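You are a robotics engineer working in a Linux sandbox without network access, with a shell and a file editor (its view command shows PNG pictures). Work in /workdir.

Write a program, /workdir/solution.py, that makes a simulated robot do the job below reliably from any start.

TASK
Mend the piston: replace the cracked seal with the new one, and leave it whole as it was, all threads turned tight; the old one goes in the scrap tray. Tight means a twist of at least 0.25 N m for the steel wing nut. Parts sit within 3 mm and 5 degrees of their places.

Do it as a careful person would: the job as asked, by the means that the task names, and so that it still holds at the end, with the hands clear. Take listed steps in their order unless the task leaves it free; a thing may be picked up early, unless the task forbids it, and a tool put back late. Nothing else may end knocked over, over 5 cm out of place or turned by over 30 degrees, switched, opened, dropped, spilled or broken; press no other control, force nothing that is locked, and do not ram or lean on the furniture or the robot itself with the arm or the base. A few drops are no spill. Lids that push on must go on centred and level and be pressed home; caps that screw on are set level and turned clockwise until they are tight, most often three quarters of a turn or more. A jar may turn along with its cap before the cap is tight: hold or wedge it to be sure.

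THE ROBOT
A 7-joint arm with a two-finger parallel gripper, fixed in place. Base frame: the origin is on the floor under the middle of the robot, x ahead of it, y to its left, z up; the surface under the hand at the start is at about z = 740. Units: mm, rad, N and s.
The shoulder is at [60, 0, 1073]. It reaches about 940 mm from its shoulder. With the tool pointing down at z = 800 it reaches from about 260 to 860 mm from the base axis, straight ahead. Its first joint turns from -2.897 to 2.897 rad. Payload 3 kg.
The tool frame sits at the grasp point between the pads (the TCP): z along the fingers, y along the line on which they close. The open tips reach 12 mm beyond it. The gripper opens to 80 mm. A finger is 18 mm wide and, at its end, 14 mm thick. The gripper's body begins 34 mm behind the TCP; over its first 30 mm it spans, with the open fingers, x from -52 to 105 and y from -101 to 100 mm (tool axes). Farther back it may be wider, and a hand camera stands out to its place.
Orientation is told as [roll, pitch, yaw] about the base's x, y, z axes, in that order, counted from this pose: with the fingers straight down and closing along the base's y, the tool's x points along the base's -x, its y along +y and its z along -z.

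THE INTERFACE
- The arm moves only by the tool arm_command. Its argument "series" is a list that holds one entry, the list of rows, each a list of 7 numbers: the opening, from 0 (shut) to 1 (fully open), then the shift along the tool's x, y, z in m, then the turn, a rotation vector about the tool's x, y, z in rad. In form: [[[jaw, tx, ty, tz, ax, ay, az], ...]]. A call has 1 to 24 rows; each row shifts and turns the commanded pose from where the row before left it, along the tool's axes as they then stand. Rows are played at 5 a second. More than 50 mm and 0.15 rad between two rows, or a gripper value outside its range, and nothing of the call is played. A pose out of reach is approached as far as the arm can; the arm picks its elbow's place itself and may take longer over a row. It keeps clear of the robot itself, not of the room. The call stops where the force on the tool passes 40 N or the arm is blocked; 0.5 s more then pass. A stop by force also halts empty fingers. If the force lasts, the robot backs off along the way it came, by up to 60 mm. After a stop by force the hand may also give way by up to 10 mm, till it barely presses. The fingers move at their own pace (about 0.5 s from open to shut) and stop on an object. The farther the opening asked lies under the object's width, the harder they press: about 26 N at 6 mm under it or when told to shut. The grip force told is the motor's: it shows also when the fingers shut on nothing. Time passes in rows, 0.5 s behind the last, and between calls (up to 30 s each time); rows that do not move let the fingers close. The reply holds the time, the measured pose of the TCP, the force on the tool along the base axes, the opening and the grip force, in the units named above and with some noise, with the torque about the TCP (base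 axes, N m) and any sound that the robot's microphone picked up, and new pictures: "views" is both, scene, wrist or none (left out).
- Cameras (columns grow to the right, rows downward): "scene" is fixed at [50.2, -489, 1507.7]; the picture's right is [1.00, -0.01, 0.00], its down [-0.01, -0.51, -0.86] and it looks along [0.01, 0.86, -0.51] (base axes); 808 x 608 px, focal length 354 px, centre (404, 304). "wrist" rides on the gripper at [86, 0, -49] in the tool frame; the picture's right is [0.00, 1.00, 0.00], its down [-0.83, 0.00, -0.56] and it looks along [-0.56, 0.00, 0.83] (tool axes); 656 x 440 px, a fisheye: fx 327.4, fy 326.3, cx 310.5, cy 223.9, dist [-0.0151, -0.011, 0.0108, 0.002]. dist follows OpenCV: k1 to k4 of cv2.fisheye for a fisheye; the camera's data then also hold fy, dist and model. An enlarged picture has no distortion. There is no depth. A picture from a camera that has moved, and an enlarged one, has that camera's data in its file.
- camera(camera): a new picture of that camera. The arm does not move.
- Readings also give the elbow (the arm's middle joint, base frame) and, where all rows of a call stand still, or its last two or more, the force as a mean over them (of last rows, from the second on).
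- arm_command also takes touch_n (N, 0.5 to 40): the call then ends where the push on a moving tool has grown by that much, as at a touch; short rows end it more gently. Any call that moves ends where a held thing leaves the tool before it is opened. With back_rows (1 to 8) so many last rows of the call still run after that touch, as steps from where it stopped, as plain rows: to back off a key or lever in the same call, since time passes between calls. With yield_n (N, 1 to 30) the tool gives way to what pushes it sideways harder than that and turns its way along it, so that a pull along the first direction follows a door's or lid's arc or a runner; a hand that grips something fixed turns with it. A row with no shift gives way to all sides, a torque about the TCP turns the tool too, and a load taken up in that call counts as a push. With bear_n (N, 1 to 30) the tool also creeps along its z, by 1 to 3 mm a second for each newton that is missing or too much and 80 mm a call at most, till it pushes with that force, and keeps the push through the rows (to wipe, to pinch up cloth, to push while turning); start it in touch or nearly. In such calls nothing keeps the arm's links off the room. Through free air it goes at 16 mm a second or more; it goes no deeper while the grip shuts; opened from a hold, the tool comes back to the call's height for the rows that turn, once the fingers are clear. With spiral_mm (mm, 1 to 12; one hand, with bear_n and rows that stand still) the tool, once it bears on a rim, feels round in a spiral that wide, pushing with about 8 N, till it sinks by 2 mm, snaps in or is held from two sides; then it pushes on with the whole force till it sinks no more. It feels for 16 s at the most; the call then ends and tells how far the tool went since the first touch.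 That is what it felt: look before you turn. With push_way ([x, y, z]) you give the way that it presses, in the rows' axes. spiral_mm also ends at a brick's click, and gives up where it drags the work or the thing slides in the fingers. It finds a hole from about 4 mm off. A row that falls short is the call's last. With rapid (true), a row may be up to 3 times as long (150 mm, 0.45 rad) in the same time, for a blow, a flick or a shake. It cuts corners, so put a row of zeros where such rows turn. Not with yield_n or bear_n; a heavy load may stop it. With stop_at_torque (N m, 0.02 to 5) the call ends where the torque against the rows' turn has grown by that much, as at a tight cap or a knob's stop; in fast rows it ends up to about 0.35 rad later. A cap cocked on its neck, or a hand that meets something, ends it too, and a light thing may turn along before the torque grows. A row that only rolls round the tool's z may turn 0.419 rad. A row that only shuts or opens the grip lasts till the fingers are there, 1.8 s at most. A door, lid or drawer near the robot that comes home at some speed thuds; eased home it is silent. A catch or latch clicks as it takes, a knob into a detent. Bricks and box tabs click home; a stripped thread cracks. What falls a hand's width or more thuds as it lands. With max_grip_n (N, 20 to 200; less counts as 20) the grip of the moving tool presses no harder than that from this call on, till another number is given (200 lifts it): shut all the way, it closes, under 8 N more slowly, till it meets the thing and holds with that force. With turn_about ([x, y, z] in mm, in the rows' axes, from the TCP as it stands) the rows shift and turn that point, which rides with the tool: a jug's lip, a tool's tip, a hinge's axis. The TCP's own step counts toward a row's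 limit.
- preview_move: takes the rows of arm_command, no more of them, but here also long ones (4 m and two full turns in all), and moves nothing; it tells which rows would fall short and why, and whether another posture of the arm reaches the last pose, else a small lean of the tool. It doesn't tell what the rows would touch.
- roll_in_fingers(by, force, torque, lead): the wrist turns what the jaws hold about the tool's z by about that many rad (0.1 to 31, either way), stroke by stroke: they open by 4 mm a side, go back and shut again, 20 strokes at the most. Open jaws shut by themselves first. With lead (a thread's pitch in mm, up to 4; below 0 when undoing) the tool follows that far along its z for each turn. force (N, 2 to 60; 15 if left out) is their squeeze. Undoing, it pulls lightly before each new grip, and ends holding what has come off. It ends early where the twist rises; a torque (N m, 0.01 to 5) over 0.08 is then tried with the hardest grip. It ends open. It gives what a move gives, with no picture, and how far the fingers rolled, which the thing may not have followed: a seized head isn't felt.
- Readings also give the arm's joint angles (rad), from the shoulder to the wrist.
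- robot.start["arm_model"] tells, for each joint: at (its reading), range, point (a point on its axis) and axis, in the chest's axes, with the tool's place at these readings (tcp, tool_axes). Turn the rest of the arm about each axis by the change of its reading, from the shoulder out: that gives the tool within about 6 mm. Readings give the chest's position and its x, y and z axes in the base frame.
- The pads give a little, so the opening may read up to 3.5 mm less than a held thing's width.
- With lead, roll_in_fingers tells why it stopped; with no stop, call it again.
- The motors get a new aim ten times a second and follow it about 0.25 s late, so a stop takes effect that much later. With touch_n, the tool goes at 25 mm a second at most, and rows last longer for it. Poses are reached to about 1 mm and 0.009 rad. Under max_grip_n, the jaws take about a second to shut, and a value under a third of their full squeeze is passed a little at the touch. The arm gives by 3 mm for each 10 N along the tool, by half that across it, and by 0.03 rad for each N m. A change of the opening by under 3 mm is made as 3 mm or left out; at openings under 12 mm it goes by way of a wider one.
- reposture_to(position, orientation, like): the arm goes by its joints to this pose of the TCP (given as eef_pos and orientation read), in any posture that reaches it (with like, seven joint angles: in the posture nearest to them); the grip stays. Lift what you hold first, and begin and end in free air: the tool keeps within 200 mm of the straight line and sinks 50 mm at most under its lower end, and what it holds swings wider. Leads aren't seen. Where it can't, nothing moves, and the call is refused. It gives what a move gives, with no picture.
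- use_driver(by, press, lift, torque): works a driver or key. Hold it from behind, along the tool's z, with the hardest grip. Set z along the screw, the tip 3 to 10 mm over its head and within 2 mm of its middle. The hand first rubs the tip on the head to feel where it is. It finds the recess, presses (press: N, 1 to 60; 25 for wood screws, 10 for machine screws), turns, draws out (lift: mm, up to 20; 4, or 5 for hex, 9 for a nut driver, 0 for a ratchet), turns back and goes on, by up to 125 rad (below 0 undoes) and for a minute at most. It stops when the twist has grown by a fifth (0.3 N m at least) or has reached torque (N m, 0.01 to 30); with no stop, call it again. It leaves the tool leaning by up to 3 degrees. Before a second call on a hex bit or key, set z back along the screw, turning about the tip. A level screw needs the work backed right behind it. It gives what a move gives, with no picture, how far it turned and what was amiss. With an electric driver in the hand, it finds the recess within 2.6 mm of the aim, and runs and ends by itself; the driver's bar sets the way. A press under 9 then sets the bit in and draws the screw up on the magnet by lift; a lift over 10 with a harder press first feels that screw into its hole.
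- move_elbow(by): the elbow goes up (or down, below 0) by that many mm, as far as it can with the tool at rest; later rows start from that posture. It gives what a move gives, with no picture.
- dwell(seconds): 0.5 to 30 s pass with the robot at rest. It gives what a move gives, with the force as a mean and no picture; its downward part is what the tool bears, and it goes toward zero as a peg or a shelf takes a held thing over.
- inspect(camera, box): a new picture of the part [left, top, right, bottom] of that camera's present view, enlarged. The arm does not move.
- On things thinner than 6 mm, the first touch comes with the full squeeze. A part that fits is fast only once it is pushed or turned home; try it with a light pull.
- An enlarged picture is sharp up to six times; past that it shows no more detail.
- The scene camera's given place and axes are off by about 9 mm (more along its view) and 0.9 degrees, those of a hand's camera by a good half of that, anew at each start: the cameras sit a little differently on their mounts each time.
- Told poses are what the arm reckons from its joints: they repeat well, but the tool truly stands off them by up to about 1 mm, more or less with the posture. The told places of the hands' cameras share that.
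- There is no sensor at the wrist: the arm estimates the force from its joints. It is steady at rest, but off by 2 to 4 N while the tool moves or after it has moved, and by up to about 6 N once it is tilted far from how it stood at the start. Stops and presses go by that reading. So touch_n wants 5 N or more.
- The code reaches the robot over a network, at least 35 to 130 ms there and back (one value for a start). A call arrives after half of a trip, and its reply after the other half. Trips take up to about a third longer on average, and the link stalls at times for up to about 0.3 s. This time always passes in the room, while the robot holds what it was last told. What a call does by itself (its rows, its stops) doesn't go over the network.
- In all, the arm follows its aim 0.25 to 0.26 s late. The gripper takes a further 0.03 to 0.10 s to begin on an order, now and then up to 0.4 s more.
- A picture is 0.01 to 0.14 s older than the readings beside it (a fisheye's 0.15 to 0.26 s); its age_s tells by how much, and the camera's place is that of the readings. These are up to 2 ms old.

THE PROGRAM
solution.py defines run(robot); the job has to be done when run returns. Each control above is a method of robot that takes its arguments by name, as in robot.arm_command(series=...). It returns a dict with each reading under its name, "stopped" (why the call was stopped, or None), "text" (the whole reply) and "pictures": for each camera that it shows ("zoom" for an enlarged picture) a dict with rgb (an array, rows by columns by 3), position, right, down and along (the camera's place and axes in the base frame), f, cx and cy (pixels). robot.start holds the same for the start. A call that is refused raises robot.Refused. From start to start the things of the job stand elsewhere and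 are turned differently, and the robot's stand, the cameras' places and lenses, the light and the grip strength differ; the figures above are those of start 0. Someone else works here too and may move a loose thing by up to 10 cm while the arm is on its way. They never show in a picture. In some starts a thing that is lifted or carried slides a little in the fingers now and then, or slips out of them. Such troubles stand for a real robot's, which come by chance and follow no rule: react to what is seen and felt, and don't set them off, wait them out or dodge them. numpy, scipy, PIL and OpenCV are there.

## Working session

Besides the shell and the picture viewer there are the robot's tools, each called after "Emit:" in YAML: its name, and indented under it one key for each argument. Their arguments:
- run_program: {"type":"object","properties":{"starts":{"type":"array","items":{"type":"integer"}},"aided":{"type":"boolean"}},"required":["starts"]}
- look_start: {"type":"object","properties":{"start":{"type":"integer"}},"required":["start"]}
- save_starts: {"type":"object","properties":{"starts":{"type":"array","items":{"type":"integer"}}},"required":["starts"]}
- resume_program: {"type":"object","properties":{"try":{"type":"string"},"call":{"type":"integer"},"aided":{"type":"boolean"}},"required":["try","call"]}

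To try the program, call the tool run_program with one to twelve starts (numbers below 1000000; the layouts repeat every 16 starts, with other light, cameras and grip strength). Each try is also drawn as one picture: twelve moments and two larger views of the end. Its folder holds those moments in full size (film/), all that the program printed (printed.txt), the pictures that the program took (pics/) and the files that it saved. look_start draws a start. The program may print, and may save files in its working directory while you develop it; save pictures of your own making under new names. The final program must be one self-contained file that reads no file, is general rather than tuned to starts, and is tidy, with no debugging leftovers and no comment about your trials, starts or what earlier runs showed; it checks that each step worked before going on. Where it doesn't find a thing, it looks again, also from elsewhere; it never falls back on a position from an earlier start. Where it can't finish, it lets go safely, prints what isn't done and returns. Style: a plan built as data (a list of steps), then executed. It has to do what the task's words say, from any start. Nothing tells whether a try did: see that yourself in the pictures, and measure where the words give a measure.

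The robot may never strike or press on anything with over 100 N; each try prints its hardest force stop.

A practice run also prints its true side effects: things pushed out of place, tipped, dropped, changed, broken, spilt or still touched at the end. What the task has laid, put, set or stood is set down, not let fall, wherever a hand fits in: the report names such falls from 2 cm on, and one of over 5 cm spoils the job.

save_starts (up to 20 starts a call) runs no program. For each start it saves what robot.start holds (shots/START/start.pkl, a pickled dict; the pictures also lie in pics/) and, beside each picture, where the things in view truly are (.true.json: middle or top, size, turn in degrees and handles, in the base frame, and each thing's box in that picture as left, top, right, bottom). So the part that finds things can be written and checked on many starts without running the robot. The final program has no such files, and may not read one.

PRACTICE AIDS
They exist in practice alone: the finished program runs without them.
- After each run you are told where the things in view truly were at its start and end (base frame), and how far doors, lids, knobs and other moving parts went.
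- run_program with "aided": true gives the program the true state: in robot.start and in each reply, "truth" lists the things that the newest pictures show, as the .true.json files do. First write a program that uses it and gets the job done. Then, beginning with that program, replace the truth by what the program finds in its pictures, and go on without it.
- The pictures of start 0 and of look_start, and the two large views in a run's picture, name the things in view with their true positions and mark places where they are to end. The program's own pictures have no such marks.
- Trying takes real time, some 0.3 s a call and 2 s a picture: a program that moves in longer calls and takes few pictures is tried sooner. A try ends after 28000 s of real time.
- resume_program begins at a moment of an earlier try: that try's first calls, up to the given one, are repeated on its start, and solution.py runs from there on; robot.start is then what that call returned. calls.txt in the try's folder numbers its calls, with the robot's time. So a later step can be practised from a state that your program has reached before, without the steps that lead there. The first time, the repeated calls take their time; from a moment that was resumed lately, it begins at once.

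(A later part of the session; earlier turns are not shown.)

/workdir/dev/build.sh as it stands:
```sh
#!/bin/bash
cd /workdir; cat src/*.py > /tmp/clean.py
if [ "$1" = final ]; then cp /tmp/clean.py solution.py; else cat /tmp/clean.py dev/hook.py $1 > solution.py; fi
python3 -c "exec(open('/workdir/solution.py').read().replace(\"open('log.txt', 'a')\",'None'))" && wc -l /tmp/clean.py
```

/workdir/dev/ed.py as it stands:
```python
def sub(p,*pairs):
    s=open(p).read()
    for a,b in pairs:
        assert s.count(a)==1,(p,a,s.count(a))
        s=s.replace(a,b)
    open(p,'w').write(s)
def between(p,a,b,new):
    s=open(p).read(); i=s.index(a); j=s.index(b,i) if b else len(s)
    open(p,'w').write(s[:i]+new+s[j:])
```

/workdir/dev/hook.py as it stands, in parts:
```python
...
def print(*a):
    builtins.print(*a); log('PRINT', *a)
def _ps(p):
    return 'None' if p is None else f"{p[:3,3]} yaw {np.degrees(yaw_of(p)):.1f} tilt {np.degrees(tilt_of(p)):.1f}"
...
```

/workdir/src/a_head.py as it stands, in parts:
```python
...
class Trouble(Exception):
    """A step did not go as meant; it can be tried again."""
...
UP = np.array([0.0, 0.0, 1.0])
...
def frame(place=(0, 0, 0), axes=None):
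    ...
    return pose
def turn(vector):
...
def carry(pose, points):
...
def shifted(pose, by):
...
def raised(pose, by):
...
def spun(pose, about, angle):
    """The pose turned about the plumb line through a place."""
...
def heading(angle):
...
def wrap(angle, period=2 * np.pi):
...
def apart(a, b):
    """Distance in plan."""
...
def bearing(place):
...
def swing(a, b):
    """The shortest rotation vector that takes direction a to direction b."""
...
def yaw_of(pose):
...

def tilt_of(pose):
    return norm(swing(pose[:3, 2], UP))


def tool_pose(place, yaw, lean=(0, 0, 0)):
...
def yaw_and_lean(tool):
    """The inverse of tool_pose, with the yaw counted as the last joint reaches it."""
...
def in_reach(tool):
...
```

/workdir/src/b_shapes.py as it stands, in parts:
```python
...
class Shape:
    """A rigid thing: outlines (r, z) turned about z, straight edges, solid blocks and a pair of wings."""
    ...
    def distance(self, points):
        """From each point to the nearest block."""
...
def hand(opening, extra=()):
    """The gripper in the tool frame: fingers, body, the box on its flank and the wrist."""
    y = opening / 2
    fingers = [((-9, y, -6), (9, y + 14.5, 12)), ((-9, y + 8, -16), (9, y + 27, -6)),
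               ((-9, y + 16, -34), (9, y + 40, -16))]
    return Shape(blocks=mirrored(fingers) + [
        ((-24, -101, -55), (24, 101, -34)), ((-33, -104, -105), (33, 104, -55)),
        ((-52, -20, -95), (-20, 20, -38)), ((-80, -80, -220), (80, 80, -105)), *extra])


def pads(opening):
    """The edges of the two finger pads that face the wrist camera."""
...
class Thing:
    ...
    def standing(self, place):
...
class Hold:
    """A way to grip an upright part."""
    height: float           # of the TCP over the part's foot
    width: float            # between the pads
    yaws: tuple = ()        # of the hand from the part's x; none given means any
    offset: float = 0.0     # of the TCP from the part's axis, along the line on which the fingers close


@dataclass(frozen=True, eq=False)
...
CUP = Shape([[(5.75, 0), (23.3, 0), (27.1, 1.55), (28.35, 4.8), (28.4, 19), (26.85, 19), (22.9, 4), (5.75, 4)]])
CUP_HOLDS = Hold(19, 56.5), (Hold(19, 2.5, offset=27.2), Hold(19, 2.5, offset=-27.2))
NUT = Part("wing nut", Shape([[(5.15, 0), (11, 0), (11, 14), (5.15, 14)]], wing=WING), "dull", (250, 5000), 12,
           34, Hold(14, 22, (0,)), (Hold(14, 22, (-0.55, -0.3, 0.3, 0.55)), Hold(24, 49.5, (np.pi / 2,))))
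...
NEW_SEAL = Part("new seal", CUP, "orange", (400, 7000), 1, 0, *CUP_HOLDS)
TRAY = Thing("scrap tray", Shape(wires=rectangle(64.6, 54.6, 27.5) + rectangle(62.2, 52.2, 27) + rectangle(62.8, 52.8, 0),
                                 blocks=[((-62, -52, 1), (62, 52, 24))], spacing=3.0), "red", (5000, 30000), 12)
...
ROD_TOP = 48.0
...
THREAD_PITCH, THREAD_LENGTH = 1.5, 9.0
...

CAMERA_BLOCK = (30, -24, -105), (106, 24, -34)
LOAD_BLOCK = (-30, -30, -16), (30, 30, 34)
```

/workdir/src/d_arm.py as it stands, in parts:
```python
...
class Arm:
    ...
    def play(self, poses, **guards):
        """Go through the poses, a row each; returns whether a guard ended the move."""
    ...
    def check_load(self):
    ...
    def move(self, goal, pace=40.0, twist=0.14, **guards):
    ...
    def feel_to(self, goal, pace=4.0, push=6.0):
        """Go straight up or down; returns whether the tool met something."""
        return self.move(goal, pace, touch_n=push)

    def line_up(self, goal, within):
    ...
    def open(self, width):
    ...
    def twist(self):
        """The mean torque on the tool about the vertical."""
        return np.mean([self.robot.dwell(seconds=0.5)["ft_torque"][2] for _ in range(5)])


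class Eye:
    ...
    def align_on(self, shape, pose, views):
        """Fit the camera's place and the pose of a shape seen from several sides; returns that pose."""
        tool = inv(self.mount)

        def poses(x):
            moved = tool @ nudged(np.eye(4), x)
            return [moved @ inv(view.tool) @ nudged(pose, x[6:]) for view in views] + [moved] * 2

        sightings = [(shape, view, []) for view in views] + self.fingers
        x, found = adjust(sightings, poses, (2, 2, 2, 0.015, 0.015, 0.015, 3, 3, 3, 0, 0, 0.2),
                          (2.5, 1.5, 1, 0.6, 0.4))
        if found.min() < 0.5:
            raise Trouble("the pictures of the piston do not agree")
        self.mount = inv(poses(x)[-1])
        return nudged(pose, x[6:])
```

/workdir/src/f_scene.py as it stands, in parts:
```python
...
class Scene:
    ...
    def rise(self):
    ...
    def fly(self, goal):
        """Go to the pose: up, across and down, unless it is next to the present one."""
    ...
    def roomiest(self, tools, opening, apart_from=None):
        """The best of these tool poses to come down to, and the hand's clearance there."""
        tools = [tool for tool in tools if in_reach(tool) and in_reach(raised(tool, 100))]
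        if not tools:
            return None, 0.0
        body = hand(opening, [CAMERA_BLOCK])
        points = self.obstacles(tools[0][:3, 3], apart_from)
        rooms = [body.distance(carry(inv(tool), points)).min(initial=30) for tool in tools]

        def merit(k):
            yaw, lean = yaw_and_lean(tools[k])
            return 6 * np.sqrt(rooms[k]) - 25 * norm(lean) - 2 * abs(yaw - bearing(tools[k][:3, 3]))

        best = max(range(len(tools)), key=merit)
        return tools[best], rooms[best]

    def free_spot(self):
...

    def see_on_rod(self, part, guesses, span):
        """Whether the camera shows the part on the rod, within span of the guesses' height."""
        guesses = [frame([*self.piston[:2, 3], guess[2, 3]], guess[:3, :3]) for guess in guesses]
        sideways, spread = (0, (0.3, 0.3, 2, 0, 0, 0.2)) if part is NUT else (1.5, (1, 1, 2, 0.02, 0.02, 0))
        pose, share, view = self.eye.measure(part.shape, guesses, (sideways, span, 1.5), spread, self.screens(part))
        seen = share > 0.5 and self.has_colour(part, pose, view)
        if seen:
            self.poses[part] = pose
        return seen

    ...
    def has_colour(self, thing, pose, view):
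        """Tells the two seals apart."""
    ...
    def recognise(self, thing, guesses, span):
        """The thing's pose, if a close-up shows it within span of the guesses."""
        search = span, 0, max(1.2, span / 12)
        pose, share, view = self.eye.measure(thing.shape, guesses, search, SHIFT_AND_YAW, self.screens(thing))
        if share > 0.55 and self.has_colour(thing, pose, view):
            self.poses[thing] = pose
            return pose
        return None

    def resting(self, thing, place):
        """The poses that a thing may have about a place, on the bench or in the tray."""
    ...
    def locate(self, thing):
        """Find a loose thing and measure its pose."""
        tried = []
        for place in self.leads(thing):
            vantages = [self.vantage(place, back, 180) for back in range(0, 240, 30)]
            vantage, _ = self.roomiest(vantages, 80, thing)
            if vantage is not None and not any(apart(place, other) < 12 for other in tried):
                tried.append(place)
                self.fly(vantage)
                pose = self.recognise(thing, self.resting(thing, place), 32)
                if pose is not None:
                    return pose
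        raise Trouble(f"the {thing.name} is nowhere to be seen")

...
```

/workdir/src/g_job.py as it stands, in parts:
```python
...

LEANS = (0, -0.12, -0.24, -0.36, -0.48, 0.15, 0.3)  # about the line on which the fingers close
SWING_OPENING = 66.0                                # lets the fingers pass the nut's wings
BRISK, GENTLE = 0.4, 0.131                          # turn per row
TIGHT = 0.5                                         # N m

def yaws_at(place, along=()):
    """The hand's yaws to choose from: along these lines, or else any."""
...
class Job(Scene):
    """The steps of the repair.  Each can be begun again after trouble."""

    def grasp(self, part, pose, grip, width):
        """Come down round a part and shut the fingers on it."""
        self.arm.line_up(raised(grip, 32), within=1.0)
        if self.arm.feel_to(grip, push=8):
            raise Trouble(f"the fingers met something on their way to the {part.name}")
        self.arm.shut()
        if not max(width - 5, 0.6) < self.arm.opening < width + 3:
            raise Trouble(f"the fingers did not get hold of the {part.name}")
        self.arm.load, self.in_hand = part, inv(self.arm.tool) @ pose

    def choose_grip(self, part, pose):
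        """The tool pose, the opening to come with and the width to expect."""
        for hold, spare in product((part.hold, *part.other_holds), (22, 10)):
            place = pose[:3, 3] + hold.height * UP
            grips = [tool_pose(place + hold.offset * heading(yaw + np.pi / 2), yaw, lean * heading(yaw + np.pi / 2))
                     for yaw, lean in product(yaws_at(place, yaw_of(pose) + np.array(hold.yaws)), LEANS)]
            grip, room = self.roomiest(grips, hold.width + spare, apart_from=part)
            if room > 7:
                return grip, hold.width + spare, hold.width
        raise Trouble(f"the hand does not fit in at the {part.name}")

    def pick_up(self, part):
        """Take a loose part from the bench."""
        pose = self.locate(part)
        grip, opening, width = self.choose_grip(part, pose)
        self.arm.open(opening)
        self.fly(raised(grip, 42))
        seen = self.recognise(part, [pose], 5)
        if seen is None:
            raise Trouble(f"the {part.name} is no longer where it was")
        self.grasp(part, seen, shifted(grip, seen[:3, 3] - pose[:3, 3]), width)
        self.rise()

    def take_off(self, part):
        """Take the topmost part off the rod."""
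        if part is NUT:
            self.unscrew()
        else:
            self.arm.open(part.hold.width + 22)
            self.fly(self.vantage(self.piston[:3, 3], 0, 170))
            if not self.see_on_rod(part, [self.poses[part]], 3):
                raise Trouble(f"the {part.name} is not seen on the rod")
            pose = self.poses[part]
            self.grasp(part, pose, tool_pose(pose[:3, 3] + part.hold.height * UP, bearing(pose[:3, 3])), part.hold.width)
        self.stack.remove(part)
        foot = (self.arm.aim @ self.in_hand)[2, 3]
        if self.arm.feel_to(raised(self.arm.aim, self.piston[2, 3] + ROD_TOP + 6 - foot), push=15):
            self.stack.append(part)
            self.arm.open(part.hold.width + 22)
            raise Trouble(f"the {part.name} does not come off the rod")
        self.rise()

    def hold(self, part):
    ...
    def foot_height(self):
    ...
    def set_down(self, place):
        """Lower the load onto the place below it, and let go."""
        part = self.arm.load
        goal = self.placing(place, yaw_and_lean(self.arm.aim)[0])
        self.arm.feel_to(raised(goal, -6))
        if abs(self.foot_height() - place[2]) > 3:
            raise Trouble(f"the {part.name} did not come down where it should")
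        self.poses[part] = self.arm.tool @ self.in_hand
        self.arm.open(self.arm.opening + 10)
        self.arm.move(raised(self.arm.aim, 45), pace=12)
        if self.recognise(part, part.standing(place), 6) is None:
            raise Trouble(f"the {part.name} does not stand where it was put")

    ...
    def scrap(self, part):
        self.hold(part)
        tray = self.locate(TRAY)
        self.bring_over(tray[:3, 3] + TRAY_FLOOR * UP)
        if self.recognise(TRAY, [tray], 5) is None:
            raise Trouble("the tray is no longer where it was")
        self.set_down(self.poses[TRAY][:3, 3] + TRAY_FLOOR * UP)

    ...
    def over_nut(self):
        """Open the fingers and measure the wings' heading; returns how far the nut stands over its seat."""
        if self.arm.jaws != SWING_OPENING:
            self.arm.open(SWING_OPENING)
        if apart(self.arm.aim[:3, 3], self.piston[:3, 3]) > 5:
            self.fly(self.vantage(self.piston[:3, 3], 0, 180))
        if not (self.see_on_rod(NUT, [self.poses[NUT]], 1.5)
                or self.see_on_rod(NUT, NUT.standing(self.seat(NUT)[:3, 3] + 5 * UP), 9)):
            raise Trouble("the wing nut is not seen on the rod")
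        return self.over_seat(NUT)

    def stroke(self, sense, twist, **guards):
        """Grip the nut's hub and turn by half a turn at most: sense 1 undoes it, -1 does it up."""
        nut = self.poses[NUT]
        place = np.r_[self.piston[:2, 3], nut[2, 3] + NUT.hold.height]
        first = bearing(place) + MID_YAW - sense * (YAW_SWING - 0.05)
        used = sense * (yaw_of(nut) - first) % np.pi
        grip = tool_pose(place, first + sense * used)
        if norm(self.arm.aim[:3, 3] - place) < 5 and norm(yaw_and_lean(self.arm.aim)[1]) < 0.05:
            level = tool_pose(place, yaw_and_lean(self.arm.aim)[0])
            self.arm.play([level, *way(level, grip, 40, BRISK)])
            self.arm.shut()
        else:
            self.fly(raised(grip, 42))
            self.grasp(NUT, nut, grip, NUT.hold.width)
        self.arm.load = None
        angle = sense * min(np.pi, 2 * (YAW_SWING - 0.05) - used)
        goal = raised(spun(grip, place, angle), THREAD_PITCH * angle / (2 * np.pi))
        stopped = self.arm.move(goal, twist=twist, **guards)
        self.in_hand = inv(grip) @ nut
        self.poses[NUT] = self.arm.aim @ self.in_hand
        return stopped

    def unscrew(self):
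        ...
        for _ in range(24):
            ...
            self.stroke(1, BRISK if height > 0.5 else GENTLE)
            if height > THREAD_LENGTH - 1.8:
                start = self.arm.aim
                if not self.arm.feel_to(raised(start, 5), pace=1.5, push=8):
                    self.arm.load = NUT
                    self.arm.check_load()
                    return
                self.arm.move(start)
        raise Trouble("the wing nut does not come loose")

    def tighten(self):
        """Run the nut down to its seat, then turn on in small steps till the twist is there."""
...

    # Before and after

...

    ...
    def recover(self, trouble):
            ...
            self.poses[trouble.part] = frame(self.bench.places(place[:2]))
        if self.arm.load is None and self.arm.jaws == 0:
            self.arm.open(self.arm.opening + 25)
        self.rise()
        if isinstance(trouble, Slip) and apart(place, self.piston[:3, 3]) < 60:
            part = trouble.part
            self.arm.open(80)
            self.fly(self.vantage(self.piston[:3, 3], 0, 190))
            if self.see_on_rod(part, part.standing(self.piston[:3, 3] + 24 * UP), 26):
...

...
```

View /tmp/v.png

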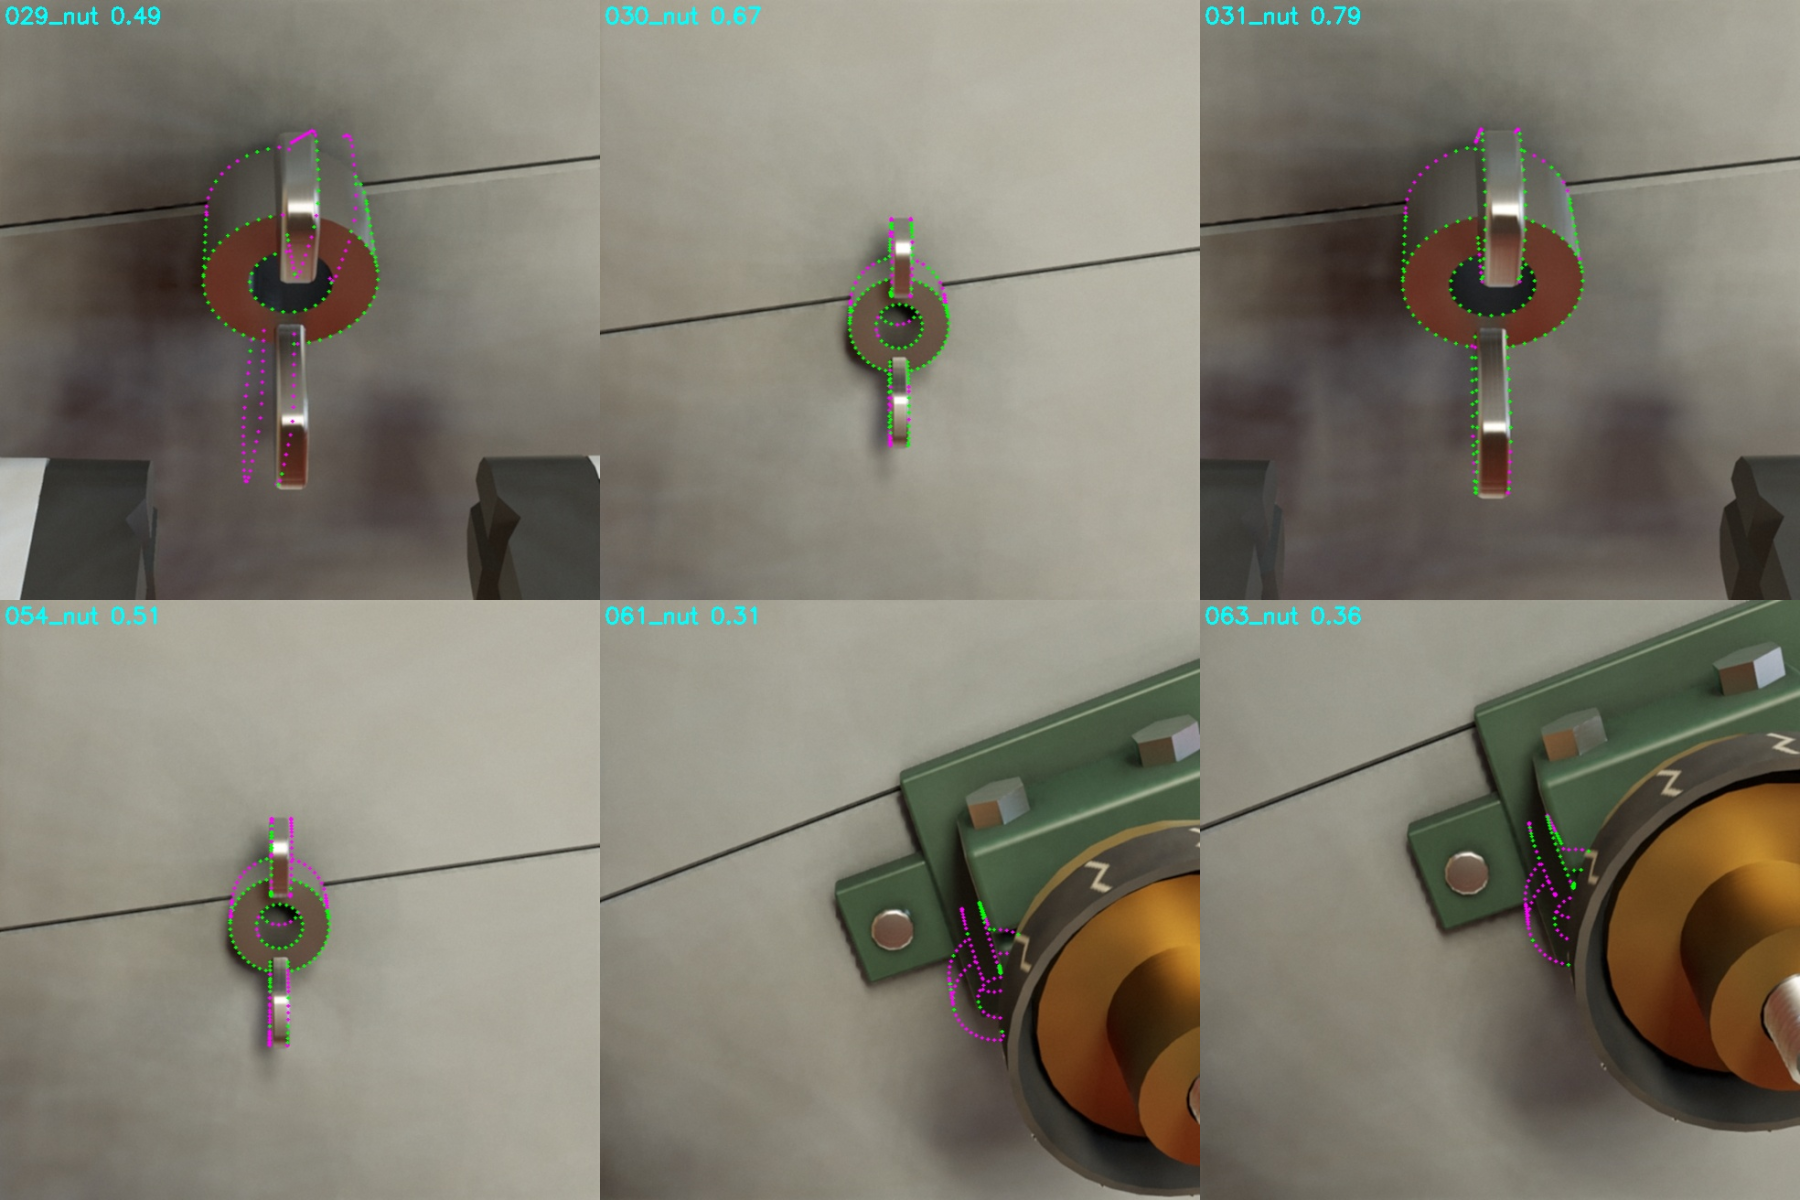

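```bash
cd /workdir; cp -r src /tmp/src_013; python3 - <<'E'
exec(open('dev/ed.py').read())
sub('src/b_shapes.py',
('''    """The gripper in the tool frame: fingers, body, the box on its flank and the wrist."""''','''    """The gripper in the tool frame: fingers, body, the box on its flank and the arm's last link."""'''),
('''((-52, -20, -95), (-20, 20, -38)), ((-80, -80, -220), (80, 80, -105)), *extra])''',
 '''((-52, -20, -95), (-20, 20, -38)), ((-46, -46, -165), (46, 46, -105)),
        ((-32, -90, -165), (32, 0, -105)), *extra])'''),
('''    offset: float = 0.0     # of the TCP from the part's axis, along the line on which the fingers close
''','''    offset: float = 0.0     # of the TCP from the part's axis, along the line on which the fingers close
    drag: float = 0.0       # the TCP stands this much farther out, and a closing finger pulls the part to it
'''),
('''CUP_HOLDS = Hold(19, 56.5), (Hold(19, 2.5, offset=27.2), Hold(19, 2.5, offset=-27.2))''',
 '''CUP_HOLDS = Hold(19, 56.5), tuple(Hold(20, 4.5, (), side * 26, side * drag) for drag in (0, 26) for side in (1, -1))'''),
('''"dull", (250, 5000), 12,''','''"dull", (250, 5000), 24,'''),
('''CAMERA_BLOCK = (30, -24, -105), (106, 24, -34)
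''','''WRIST = Shape(blocks=[((-55, -75, -280), (145, 75, -158))])     # in a tool frame with x toward the robot
CAMERA_BLOCK = (30, -24, -105), (106, 24, -34)
'''))
sub('src/d_arm.py',
('''        return self.move(goal, pace, touch_n=push)
''','''        if self.move(goal, pace, touch_n=push):
            return True
        held_back = self.tool[2, 3] - goal[2, 3]
        if abs(held_back) > 3:
            self.play([raised(goal, held_back)])
        return abs(held_back) > 3
'''),
('''(2, 2, 2, 0.015, 0.015, 0.015, 3, 3, 3, 0, 0, 0.2)''','''(2, 2, 2, 0.015, 0.015, 0, 3, 3, 3, 0, 0, 0.2)'''),
('''for _ in range(5)])''','''for _ in range(6)])'''))
sub('src/f_scene.py',
('''        rooms = [body.distance(carry(inv(tool), points)).min(initial=30) for tool in tools]

        def merit(k):
            yaw, lean = yaw_and_lean(tools[k])
            return 6 * np.sqrt(rooms[k]) - 25 * norm(lean) - 2 * abs(yaw - bearing(tools[k][:3, 3]))

        best = max(range(len(tools)), key=merit)
        return tools[best], rooms[best]
''','''        choices = []
        for tool in tools:
            place, (yaw, lean) = tool[:3, 3], yaw_and_lean(tool)
            room = min(shape.distance(carry(inv(pose), points)).min(initial=30)
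                       for shape, pose in ((body, tool), (WRIST, tool_pose(place, bearing(place), lean))))
            choices.append((6 * np.sqrt(room) - 25 * norm(lean) - 2 * abs(yaw - bearing(place)), tool, room))
        return max(choices, key=lambda choice: choice[0])[1:]
'''),
('''    def see_on_rod(self, part, guesses, span):''','''    def see_on_rod(self, part, guesses, span, least=0.5):'''),
('''        seen = share > 0.5 and''','''        seen = share > least and'''),
('''            vantages = [self.vantage(place, back, 180) for back in range(0, 240, 30)]
            vantage, _ = self.roomiest(vantages, 80, thing)
            if vantage is not None and not any(apart(place, other) < 12 for other in tried):
                tried.append(place)
                self.fly(vantage)
                pose = self.recognise(thing, self.resting(thing, place), 32)
                if pose is not None:
                    return pose
''','''            if any(apart(place, other) < 12 for other in tried):
                continue
            tried.append(place)
            for yaw in (0, 0.9) if thing is NUT else (0,):
                vantages = [self.vantage(place, back, 180, yaw) for back in range(0, 240, 30)]
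                vantage, _ = self.roomiest(vantages, 80, thing)
                if vantage is not None:
                    self.fly(vantage)
                    if self.recognise(thing, self.resting(thing, place), 32):
                        return self.poses[thing]
'''),
('''        """The thing's pose, if a close-up shows it within span of the guesses."""''','''        """Whether a close-up shows the thing within span of the guesses."""'''),
('''        if share > 0.55 and self.has_colour(thing, pose, view):
            self.poses[thing] = pose
            return pose
        return None
''','''        seen = share > 0.55 and self.has_colour(thing, pose, view)
        if seen:
            self.poses[thing] = pose
        return seen
'''))
sub('src/g_job.py',
('''TIGHT = 0.5 ''','''TIGHT = 0.58'''),
('''    def grasp(self, part, pose, grip, width):
        """Come down round a part and shut the fingers on it."""''','''    def grasp(self, part, grip, hold):
        """Come down round a part and shut the fingers on it, which centres it between the pads."""'''),
('''        if not max(width - 5, 0.6) < self.arm.opening < width + 3:''','''        if not max(hold.width - 5, 0.6) < self.arm.opening < hold.width + 3:'''),
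('''        self.arm.load, self.in_hand = part, inv(self.arm.tool) @ pose
''','''        pose = inv(self.arm.tool) @ self.poses[part]
        squared = turn(swing(pose[:3, 2], pose[:3, 2] * [1, 0, 1])) @ pose[:3, :3]
        self.arm.load, self.in_hand = part, frame([pose[0, 3], -hold.offset, pose[2, 3]], squared)
'''),
('''        """The tool pose, the opening to come with and the width to expect."""''','''        """The tool pose, the opening to come with and the kind of hold."""'''),
('''            place = pose[:3, 3] + hold.height * UP
            grips = [tool_pose(place + hold.offset * heading(yaw + np.pi / 2), yaw, lean * heading(yaw + np.pi / 2))
                     for yaw, lean in product(yaws_at(place, yaw_of(pose) + np.array(hold.yaws)), LEANS)]
            grip, room = self.roomiest(grips, hold.width + spare, apart_from=part)
            if room > 7:
                return grip, hold.width + spare, hold.width
''','''            place, aside = pose[:3, 3] + hold.height * UP, hold.offset + hold.drag
            grips = [tool_pose(place + aside * heading(yaw + np.pi / 2), yaw, lean * heading(yaw + np.pi / 2))
                     for yaw, lean in product(yaws_at(place, yaw_of(pose) + np.array(hold.yaws)), LEANS)]
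            opening = hold.width + spare + 2 * abs(hold.drag)
            grip, room = self.roomiest(grips, opening, apart_from=part)
            if room > 7:
                return grip, opening, hold
'''),
('''        grip, opening, width = self.choose_grip(part, pose)''','''        grip, opening, hold = self.choose_grip(part, pose)'''),
('''        seen = self.recognise(part, [pose], 5)
        if seen is None:
''','''        if not self.recognise(part, [pose], 5):
'''),
('''        self.grasp(part, seen, shifted(grip, seen[:3, 3] - pose[:3, 3]), width)''','''        self.grasp(part, shifted(grip, self.poses[part][:3, 3] - pose[:3, 3]), hold)'''),
('''            pose = self.poses[part]
            self.grasp(part, pose, tool_pose(pose[:3, 3] + part.hold.height * UP, bearing(pose[:3, 3])), part.hold.width)
        self.stack.remove(part)
        foot = (self.arm.aim @ self.in_hand)[2, 3]
        if self.arm.feel_to(raised(self.arm.aim, self.piston[2, 3] + ROD_TOP + 6 - foot), push=15):
            self.stack.append(part)
            self.arm.open(part.hold.width + 22)
            raise Trouble(f"the {part.name} does not come off the rod")
        self.rise()
''','''            place = self.poses[part][:3, 3] + part.hold.height * UP
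            self.grasp(part, tool_pose(place, bearing(place)), part.hold)
            if not self.lift_off(part, pace=4, pull=15):
                self.arm.open(part.hold.width + 22)
                raise Trouble(f"the {part.name} does not come off the rod")
        self.rise()

    def lift_off(self, part, pace, pull):
        """Draw the gripped part up till it is clear of the rod; returns whether it came."""
        start = self.arm.aim
        self.arm.load = part
        self.stack.remove(part)
        if self.arm.feel_to(raised(start, self.piston[2, 3] + ROD_TOP + 6 - self.foot_height()), pace, pull):
            self.arm.load = None
            self.stack.append(part)
            self.arm.feel_to(start)
        return self.arm.load is part
'''),
('''        if self.recognise(part, part.standing(place), 6) is None:''','''        if not self.recognise(part, [upright(self.poses[part], place[2]), *part.standing(place)], 6):'''),
('''        if self.recognise(TRAY, [tray], 5) is None:''','''        if not self.recognise(TRAY, [tray], 5):'''),
('''[self.poses[NUT]], 1.5)
''','''[self.poses[NUT]], 1.5, least=0.7)
'''),
('''            self.grasp(NUT, nut, grip, NUT.hold.width)''','''            self.grasp(NUT, grip, NUT.hold)'''),
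('''            if height > THREAD_LENGTH - 1.8:
                start = self.arm.aim
                if not self.arm.feel_to(raised(start, 5), pace=1.5, push=8):
                    self.arm.load = NUT
                    self.arm.check_load()
                    return
                self.arm.move(start)
''','''            if height > THREAD_LENGTH - 1.4 and self.lift_off(NUT, pace=1.5, pull=8):
                return
'''),
('''        if self.arm.load is None and self.arm.jaws == 0:
            self.arm.open(self.arm.opening + 25)
        self.rise()
''','''        if self.arm.load is None and self.arm.jaws == 0:
            self.arm.open(self.arm.opening + 25)
        self.rise()
        if self.arm.load:
            yaw = wrap(yaw_and_lean(self.arm.aim)[0] - bearing(place) + 0.8, 2.0)
            self.fly(self.vantage(place, 40, 200, yaw))
'''))
between('src/g_job.py','    def tighten(self):','    # Before and after','''    def turn_home(self):
        """Turn on in small steps; the pads slip round the hub till the wings bear on the fingers."""
        for _ in range(22):
            goal = spun(self.arm.aim, self.piston[:3, 3], -0.06)
            if not in_reach(goal):
                break
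            self.arm.move(goal)
            if self.arm.reading["ft_torque"][2] > TIGHT - 0.15 and self.arm.twist() > TIGHT:
                return True
        return False

    def tighten(self):
        """Run the nut down to its seat and turn it till the twist is there."""
        for _ in range(30):
            near_seat = self.over_nut() < 2
            stopped = self.stroke(-1, GENTLE if near_seat else BRISK, stop_at_torque=0.4)
            if stopped and near_seat and self.turn_home():
                self.arm.open(SWING_OPENING)
                return
        raise Trouble("the wing nut does not get tight")

''')
sub('src/a_head.py',
('''def tilt_of(pose):
    return norm(swing(pose[:3, 2], UP))
''','''def upright(pose, z):
    """The pose stood up straight, with its origin at this height."""
    return frame([*pose[:2, 3], z], turn(swing(pose[:3, 2], UP)) @ pose[:3, :3])
'''))
sub('dev/hook.py',('''def _ps(p):''','''def tilt_of(pose): return norm(swing(pose[:3, 2], UP))
def _ps(p):'''))
E
grep -n "tilt_of" src/*.py; dev/build.sh
cat > dev/t15.py <<'E'
exec(open('/workdir/dev/h.py').read())
class B: 
    height=740
    def fence(s): return np.zeros((0,3))
j=Job.__new__(Job); j.bench=B(); j.arm=type('A',(),dict(load=None))(); j.poses={}
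for name,p,s,stack in (('13',(780,-200),(849,-250),[]),('10',(658,304),(597,223),[]),('15',(693,339),(836,238),[]),('6',(693,269),(846,131),[]),('12',(658,304),(811,248),[]),('13b',(780,-200),(862,-222),[]),('13c',(780,-200),(880,-260),[])):
    j.piston=frame([*p,816]); j.stack=stack
    t=time.time()
    try:
        g,o,h=j.choose_grip(NEW_SEAL,frame([*s,740])); y,l=yaw_and_lean(g); print(name,g[:3,3],round(y-bearing(g[:3,3]),2),l,o,h,j.roomiest([g],o,NEW_SEAL)[1],time.time()-t)
    except Trouble as e: print(name,e)
E
python3 dev/t15.py
```

```text
1329 /tmp/clean.py
13 [ 833.29 -299.57  760.  ] 0.06 [-0.07 -0.23  0.  ] 78.5 Hold(height=20, width=4.5, yaws=(), offset=-26, drag=-26) 7.048460899913039 0.2521698474884033
10 [597. 223. 759.] 0.26 [ 0.15 -0.19  0.  ] 78.5 Hold(height=19, width=56.5, yaws=(), offset=0.0, drag=0.0) 29.198640592391552 0.09192872047424316
15 [836. 238. 759.] 0.0 [ 0.07 -0.23  0.  ] 78.5 Hold(height=19, width=56.5, yaws=(), offset=0.0, drag=0.0) 30.0 0.030953168869018555
6 [846. 131. 759.] -0.0 [ 0.02 -0.12  0.  ] 78.5 Hold(height=19, width=56.5, yaws=(), offset=0.0, drag=0.0) 30.0 0.04206728935241699
12 [811. 248. 759.] 0.0 [ 0.04 -0.11  0.  ] 78.5 Hold(height=19, width=56.5, yaws=(), offset=0.0, drag=0.0) 30.0 0.04491448402404785
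13b the hand does not fit in at the new seal
13c the hand does not fit in at the new seal
```

```bash
cd /workdir; python3 - <<'E'
exec(open('dev/ed.py').read())
sub('src/g_job.py',('''LEANS = (0, -0.12, -0.24, -0.36, -0.48, 0.15, 0.3)  #''','''LEANS = np.arange(-6, 9) * 0.06                     #'''))
between('src/g_job.py','    def choose_grip(','    def pick_up(','''    def choose_grip(self, part, pose):
        """The tool pose, the opening to come with and the kind of hold: the first with room, or the roomiest."""
        choices = []
        for hold, spare in product((part.hold, *part.other_holds), (22, 10)):
            grips = []
            for yaw, lean in product(yaws_at(pose[:3, 3], yaw_of(pose) + np.array(hold.yaws)), LEANS):
                across = heading(yaw + np.pi / 2)
                place = pose[:3, 3] + (hold.height + 8 * abs(lean)) * UP + (hold.offset + hold.drag) * across
                grips.append(tool_pose(place, yaw, lean * across))
            opening = hold.width + spare + 2 * abs(hold.drag)
            grip, room = self.roomiest(grips, opening, apart_from=part)
            choices.append((room, grip, opening, hold))
            if room > 7:
                break
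        room, *choice = max(choices, key=lambda choice: choice[0])
        if room < 1.5:
            raise Trouble(f"the hand does not fit in at the {part.name}")
        return choice

''')
E
python3 dev/t15.py
```

```text
13 [ 821.   -293.82  761.44] 2.94 [-0.1  -0.15  0.  ] 78.5 Hold(height=20, width=4.5, yaws=(), offset=26, drag=26) 10.523883472606693 0.3616325855255127
10 [597.   223.   760.44] 0.52 [ 0.14 -0.11  0.  ] 78.5 Hold(height=19, width=56.5, yaws=(), offset=0.0, drag=0.0) 28.52747961522491 0.19416284561157227
15 [836.   238.   760.44] 0.0 [ 0.05 -0.17  0.  ] 78.5 Hold(height=19, width=56.5, yaws=(), offset=0.0, drag=0.0) 30.0 0.05803728103637695
6 [846.   131.   759.48] -0.0 [ 0.01 -0.06  0.  ] 78.5 Hold(height=19, width=56.5, yaws=(), offset=0.0, drag=0.0) 30.0 0.08279943466186523
12 [811.   248.   759.48] 0.0 [ 0.02 -0.06  0.  ] 78.5 Hold(height=19, width=56.5, yaws=(), offset=0.0, drag=0.0) 30.0 0.09107637405395508
13b [ 875.87 -171.88  762.4 ] 3.08 [-0.08 -0.29  0.  ] 78.5 Hold(height=20, width=4.5, yaws=(), offset=-26, drag=-26) 3.836045757960093 0.5269742012023926
13c [ 851.99 -303.81  763.36] 2.94 [-0.23 -0.35  0.  ] 78.5 Hold(height=20, width=4.5, yaws=(), offset=26, drag=26) 15.717807901383114 0.18176865577697754
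```

```bash
cd /workdir; dev/build.sh
```

```text
1336 /tmp/clean.py
```

Emit:
run_program:
  starts: [13,15,11,10,8,4]
  aided: true

```text
start 13: the program ran to its end; ended at 259 s after 190 calls; force stops 0; side effects: piston follower is still touched; picture: runs/014_start13/film.png
truly, at the start (base frame, mm): backing plate middle [780.0, -200.0, 813.0], turned -90.0 degrees; new seal middle [849.0, -250.0, 749.0], turned -27.0 degrees; brass follower middle [780.0, -200.0, 835.0], turned -90.0 degrees; steel wing nut middle [780.0, -200.0, 864.0], turned -90.0 degrees; cracked seal middle [780.0, -200.0, 825.0], turned -90.0 degrees; scrap tray top [790.0, 50.0, 744.0], turned -90.0 degrees
truly, at the end (base frame, mm): backing plate middle [780.0, -200.0, 813.0], turned -90.0 degrees; new seal middle [849.0, -250.0, 749.0], turned -27.0 degrees; brass follower middle [552.0, -124.0, 926.0], turned -82.0 degrees; steel wing nut middle [605.0, -364.0, 754.0], turned 146.0 degrees; cracked seal middle [780.0, -200.0, 825.0], turned -90.0 degrees; scrap tray top [790.0, 50.0, 744.0], turned -90.0 degrees; scrap tray middle [790.0, 50.0, 754.0], turned -90.0 degrees
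Trouble: the hand does not fit in where the follower is to go.
Trouble: the hand does not fit in where the follower is to go.
Trouble: the hand does not fit in where the follower is to go.
Trouble: the hand does not fit in where the follower is to go.
Trouble: the hand does not fit in where the follower is to go.
Trouble: the hand does not fit in where the follower is to go.
Trouble: the hand does not fit in where the follower is to go.
Trouble: the hand does not fit in where the follower is to go.
Trouble: the hand does not fit in where the follower is to go.
Not done: take off the follower and set it aside; put the cracked seal in the scrap tray; put the new seal on the rod; put the follower back; put the wing nut back; turn the wing nut tight; check the piston; check the scrap tray; stand clear.

start 15: the program ran to its end; ended at 351 s after 263 calls; force stops 0; side effects: piston cup is still touched; picture: runs/014_start15/film.png
truly, at the start (base frame, mm): backing plate middle [693.0, 339.0, 813.0], turned -45.0 degrees; new seal middle [836.0, 238.0, 749.0], turned -74.0 degrees; brass follower middle [693.0, 339.0, 835.0], turned -45.0 degrees; steel wing nut middle [693.0, 339.0, 864.0], turned -45.0 degrees; cracked seal middle [693.0, 339.0, 825.0], turned -45.0 degrees; scrap tray top [523.0, 523.0, 744.0], turned -45.0 degrees
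truly, at the end (base frame, mm): backing plate middle [693.0, 339.0, 813.0], turned -45.0 degrees; new seal middle [559.0, 140.0, 929.0], turned -76.0 degrees; brass follower middle [457.0, 300.0, 755.0], turned -31.0 degrees; steel wing nut middle [711.0, 101.0, 754.0], turned 9.0 degrees; cracked seal middle [522.0, 523.0, 753.0], turned 5.0 degrees; scrap tray top [523.0, 523.0, 744.0], turned -45.0 degrees; scrap tray middle [523.0, 523.0, 754.0], turned -45.0 degrees
Trouble: the hand does not fit in where the new seal is to go.
Trouble: the hand does not fit in where the new seal is to go.
Trouble: the hand does not fit in where the new seal is to go.
Trouble: the hand does not fit in where the new seal is to go.
Trouble: the hand does not fit in where the new seal is to go.
Trouble: the hand does not fit in where the new seal is to go.
Trouble: the hand does not fit in where the new seal is to go.
Trouble: the hand does not fit in where the new seal is to go.
Trouble: the hand does not fit in where the new seal is to go.
Not done: put the new seal on the rod; put the follower back; put the wing nut back; turn the wing nut tight; check the piston; check the scrap tray; stand clear.

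start 11: the program ran to its end; ended at 286 s after 198 calls; force stops 5, the hardest at 44 N; side effects: none; picture: runs/014_start11/film.png
truly, at the start (base frame, mm): backing plate middle [680.0, -100.0, 813.0], turned -90.0 degrees; new seal middle [491.0, -164.0, 749.0], turned 74.0 degrees; brass follower middle [680.0, -100.0, 835.0], turned -90.0 degrees; steel wing nut middle [680.0, -100.0, 864.0], turned -90.0 degrees; cracked seal middle [680.0, -100.0, 825.0], turned -90.0 degrees; scrap tray top [690.0, 150.0, 744.0], turned -90.0 degrees
truly, at the end (base frame, mm): backing plate middle [680.0, -100.0, 813.0], turned -90.0 degrees; new seal middle [491.0, -164.0, 749.0], turned 74.0 degrees; brass follower middle [680.0, -100.0, 835.0], turned -90.0 degrees; steel wing nut middle [680.0, -100.0, 873.0], turned 88.0 degrees; cracked seal middle [680.0, -100.0, 825.0], turned -90.0 degrees; scrap tray top [690.0, 150.0, 744.0], turned -90.0 degrees; leaflet middle [906.0, -142.0, 873.0], turned -85.0 degrees; scrap tray middle [690.0, 150.0, 754.0], turned -90.0 degrees
Trouble: the wing nut slipped out of the fingers.
Trouble: the arm fell short of its aim (stopped in row 6: the force on the tool passed its limit at 40 N (the readings are from after the stop); the commanded pose is now the measured one).
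Trouble: the arm fell short of its aim (stopped in row 5: the force on the tool passed its limit at 40 N (the readings are from after the stop); the commanded pose is now the measured one).
Trouble: the arm fell short of its aim (stopped in row 6: the force on the tool passed its limit at 44 N (the readings are from after the stop); the commanded pose is now the measured one).
Trouble: the arm fell short of its aim (stopped in row 6: the force on the tool passed its limit at 40 N (the readings are from after the stop); the commanded pose is now the measured one).
Trouble: the arm fell short of its aim (stopped in row 6: the force on the tool passed its limit at 40 N (the readings are from after the stop); the commanded pose is now the measured one).
Not done: undo the wing nut and set it aside; take off the follower and set it aside; put the cracked seal in the scrap tray; put the new seal on the rod; put the follower back; put the wing nut back; turn the wing nut tight; check the piston; check the scrap tray; stand clear.

start 10: the program ran to its end; ended at 910 s after 717 calls; force stops 0; side effects: none; picture: runs/014_start10/film.png
truly, at the start (base frame, mm): backing plate middle [658.0, 304.0, 813.0], turned -45.0 degrees; new seal middle [597.0, 223.0, 749.0], turned 56.0 degrees; brass follower middle [658.0, 304.0, 835.0], turned -45.0 degrees; steel wing nut middle [658.0, 304.0, 864.0], turned -45.0 degrees; cracked seal middle [658.0, 304.0, 825.0], turned -45.0 degrees; scrap tray top [488.0, 488.0, 744.0], turned -45.0 degrees
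truly, at the end (base frame, mm): backing plate middle [658.0, 304.0, 813.0], turned -45.0 degrees; new seal middle [658.0, 303.0, 825.0], turned 48.0 degrees; brass follower middle [657.0, 303.0, 835.0], turned 5.0 degrees; steel wing nut middle [658.0, 304.0, 864.0], turned -60.0 degrees; cracked seal middle [488.0, 488.0, 753.0], turned 5.0 degrees; scrap tray top [488.0, 488.0, 744.0], turned -45.0 degrees; scrap tray middle [488.0, 488.0, 754.0], turned -45.0 degrees
Trouble: the wing nut slipped out of the fingers.
Trouble: the hand does not fit in where the follower is to go.
Trouble: the follower slipped out of the fingers.
Trouble: the new seal is no longer where it was.
Trouble: the follower did not go down the rod.
Trouble: the follower did not go down the rod.
Trouble: the follower slipped out of the fingers.
Trouble: the follower did not go down the rod.
Trouble: the follower did not go down the rod.
The piston has its new seal, and the cracked one is in the scrap tray.

start 8: the program ran to its end; ended at 689 s after 529 calls; force stops 0; side effects: none; picture: runs/014_start8/film.png
truly, at the start (base frame, mm): backing plate middle [728.0, 375.0, 813.0], turned -45.0 degrees; new seal middle [635.0, 181.0, 749.0], turned 139.0 degrees; brass follower middle [728.0, 375.0, 835.0], turned -45.0 degrees; steel wing nut middle [728.0, 375.0, 864.0], turned -45.0 degrees; cracked seal middle [728.0, 375.0, 825.0], turned -45.0 degrees; scrap tray top [559.0, 559.0, 744.0], turned -45.0 degrees
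truly, at the end (base frame, mm): backing plate middle [728.0, 375.0, 813.0], turned -45.0 degrees; new seal middle [728.0, 375.0, 825.0], turned 151.0 degrees; brass follower middle [727.0, 375.0, 835.0], turned -68.0 degrees; steel wing nut middle [728.0, 375.0, 864.0], turned 127.0 degrees; cracked seal middle [560.0, 559.0, 753.0], turned 4.0 degrees; scrap tray top [559.0, 559.0, 744.0], turned -45.0 degrees; scrap tray middle [559.0, 559.0, 754.0], turned -45.0 degrees
Trouble: the follower is no longer where it was.
Trouble: the follower did not go down the rod.
Trouble: the follower did not go down the rod.
The piston has its new seal, and the cracked one is in the scrap tray.

start 4: the program ran to its end; ended at 724 s after 513 calls; force stops 0; side effects: none; picture: runs/014_start4/film.png
truly, at the start (base frame, mm): backing plate middle [658.0, 445.0, 813.0], turned -45.0 degrees; new seal middle [759.0, 230.0, 749.0], turned -145.0 degrees; brass follower middle [658.0, 445.0, 835.0], turned -45.0 degrees; steel wing nut middle [658.0, 445.0, 864.0], turned -45.0 degrees; cracked seal middle [658.0, 445.0, 825.0], turned -45.0 degrees; scrap tray top [488.0, 629.0, 744.0], turned -45.0 degrees; scrap tray middle [488.0, 629.0, 754.0], turned -45.0 degrees
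truly, at the end (base frame, mm): backing plate middle [658.0, 446.0, 813.0], turned -45.0 degrees; new seal middle [658.0, 445.0, 825.0], turned -127.0 degrees; brass follower middle [658.0, 445.0, 835.0], turned 58.0 degrees; steel wing nut middle [658.0, 445.0, 864.0], turned 127.0 degrees; cracked seal middle [489.0, 629.0, 753.0], turned -70.0 degrees; scrap tray top [488.0, 629.0, 744.0], turned -45.0 degrees
Trouble: the hand does not fit in where the follower is to go.
Trouble: the hand does not fit in where the follower is to go.
Trouble: the hand does not fit in where the follower is to go.
Trouble: the follower slipped out of the fingers.
Trouble: the follower slipped out of the fingers.
The piston has its new seal, and the cracked one is in the scrap tray.
```

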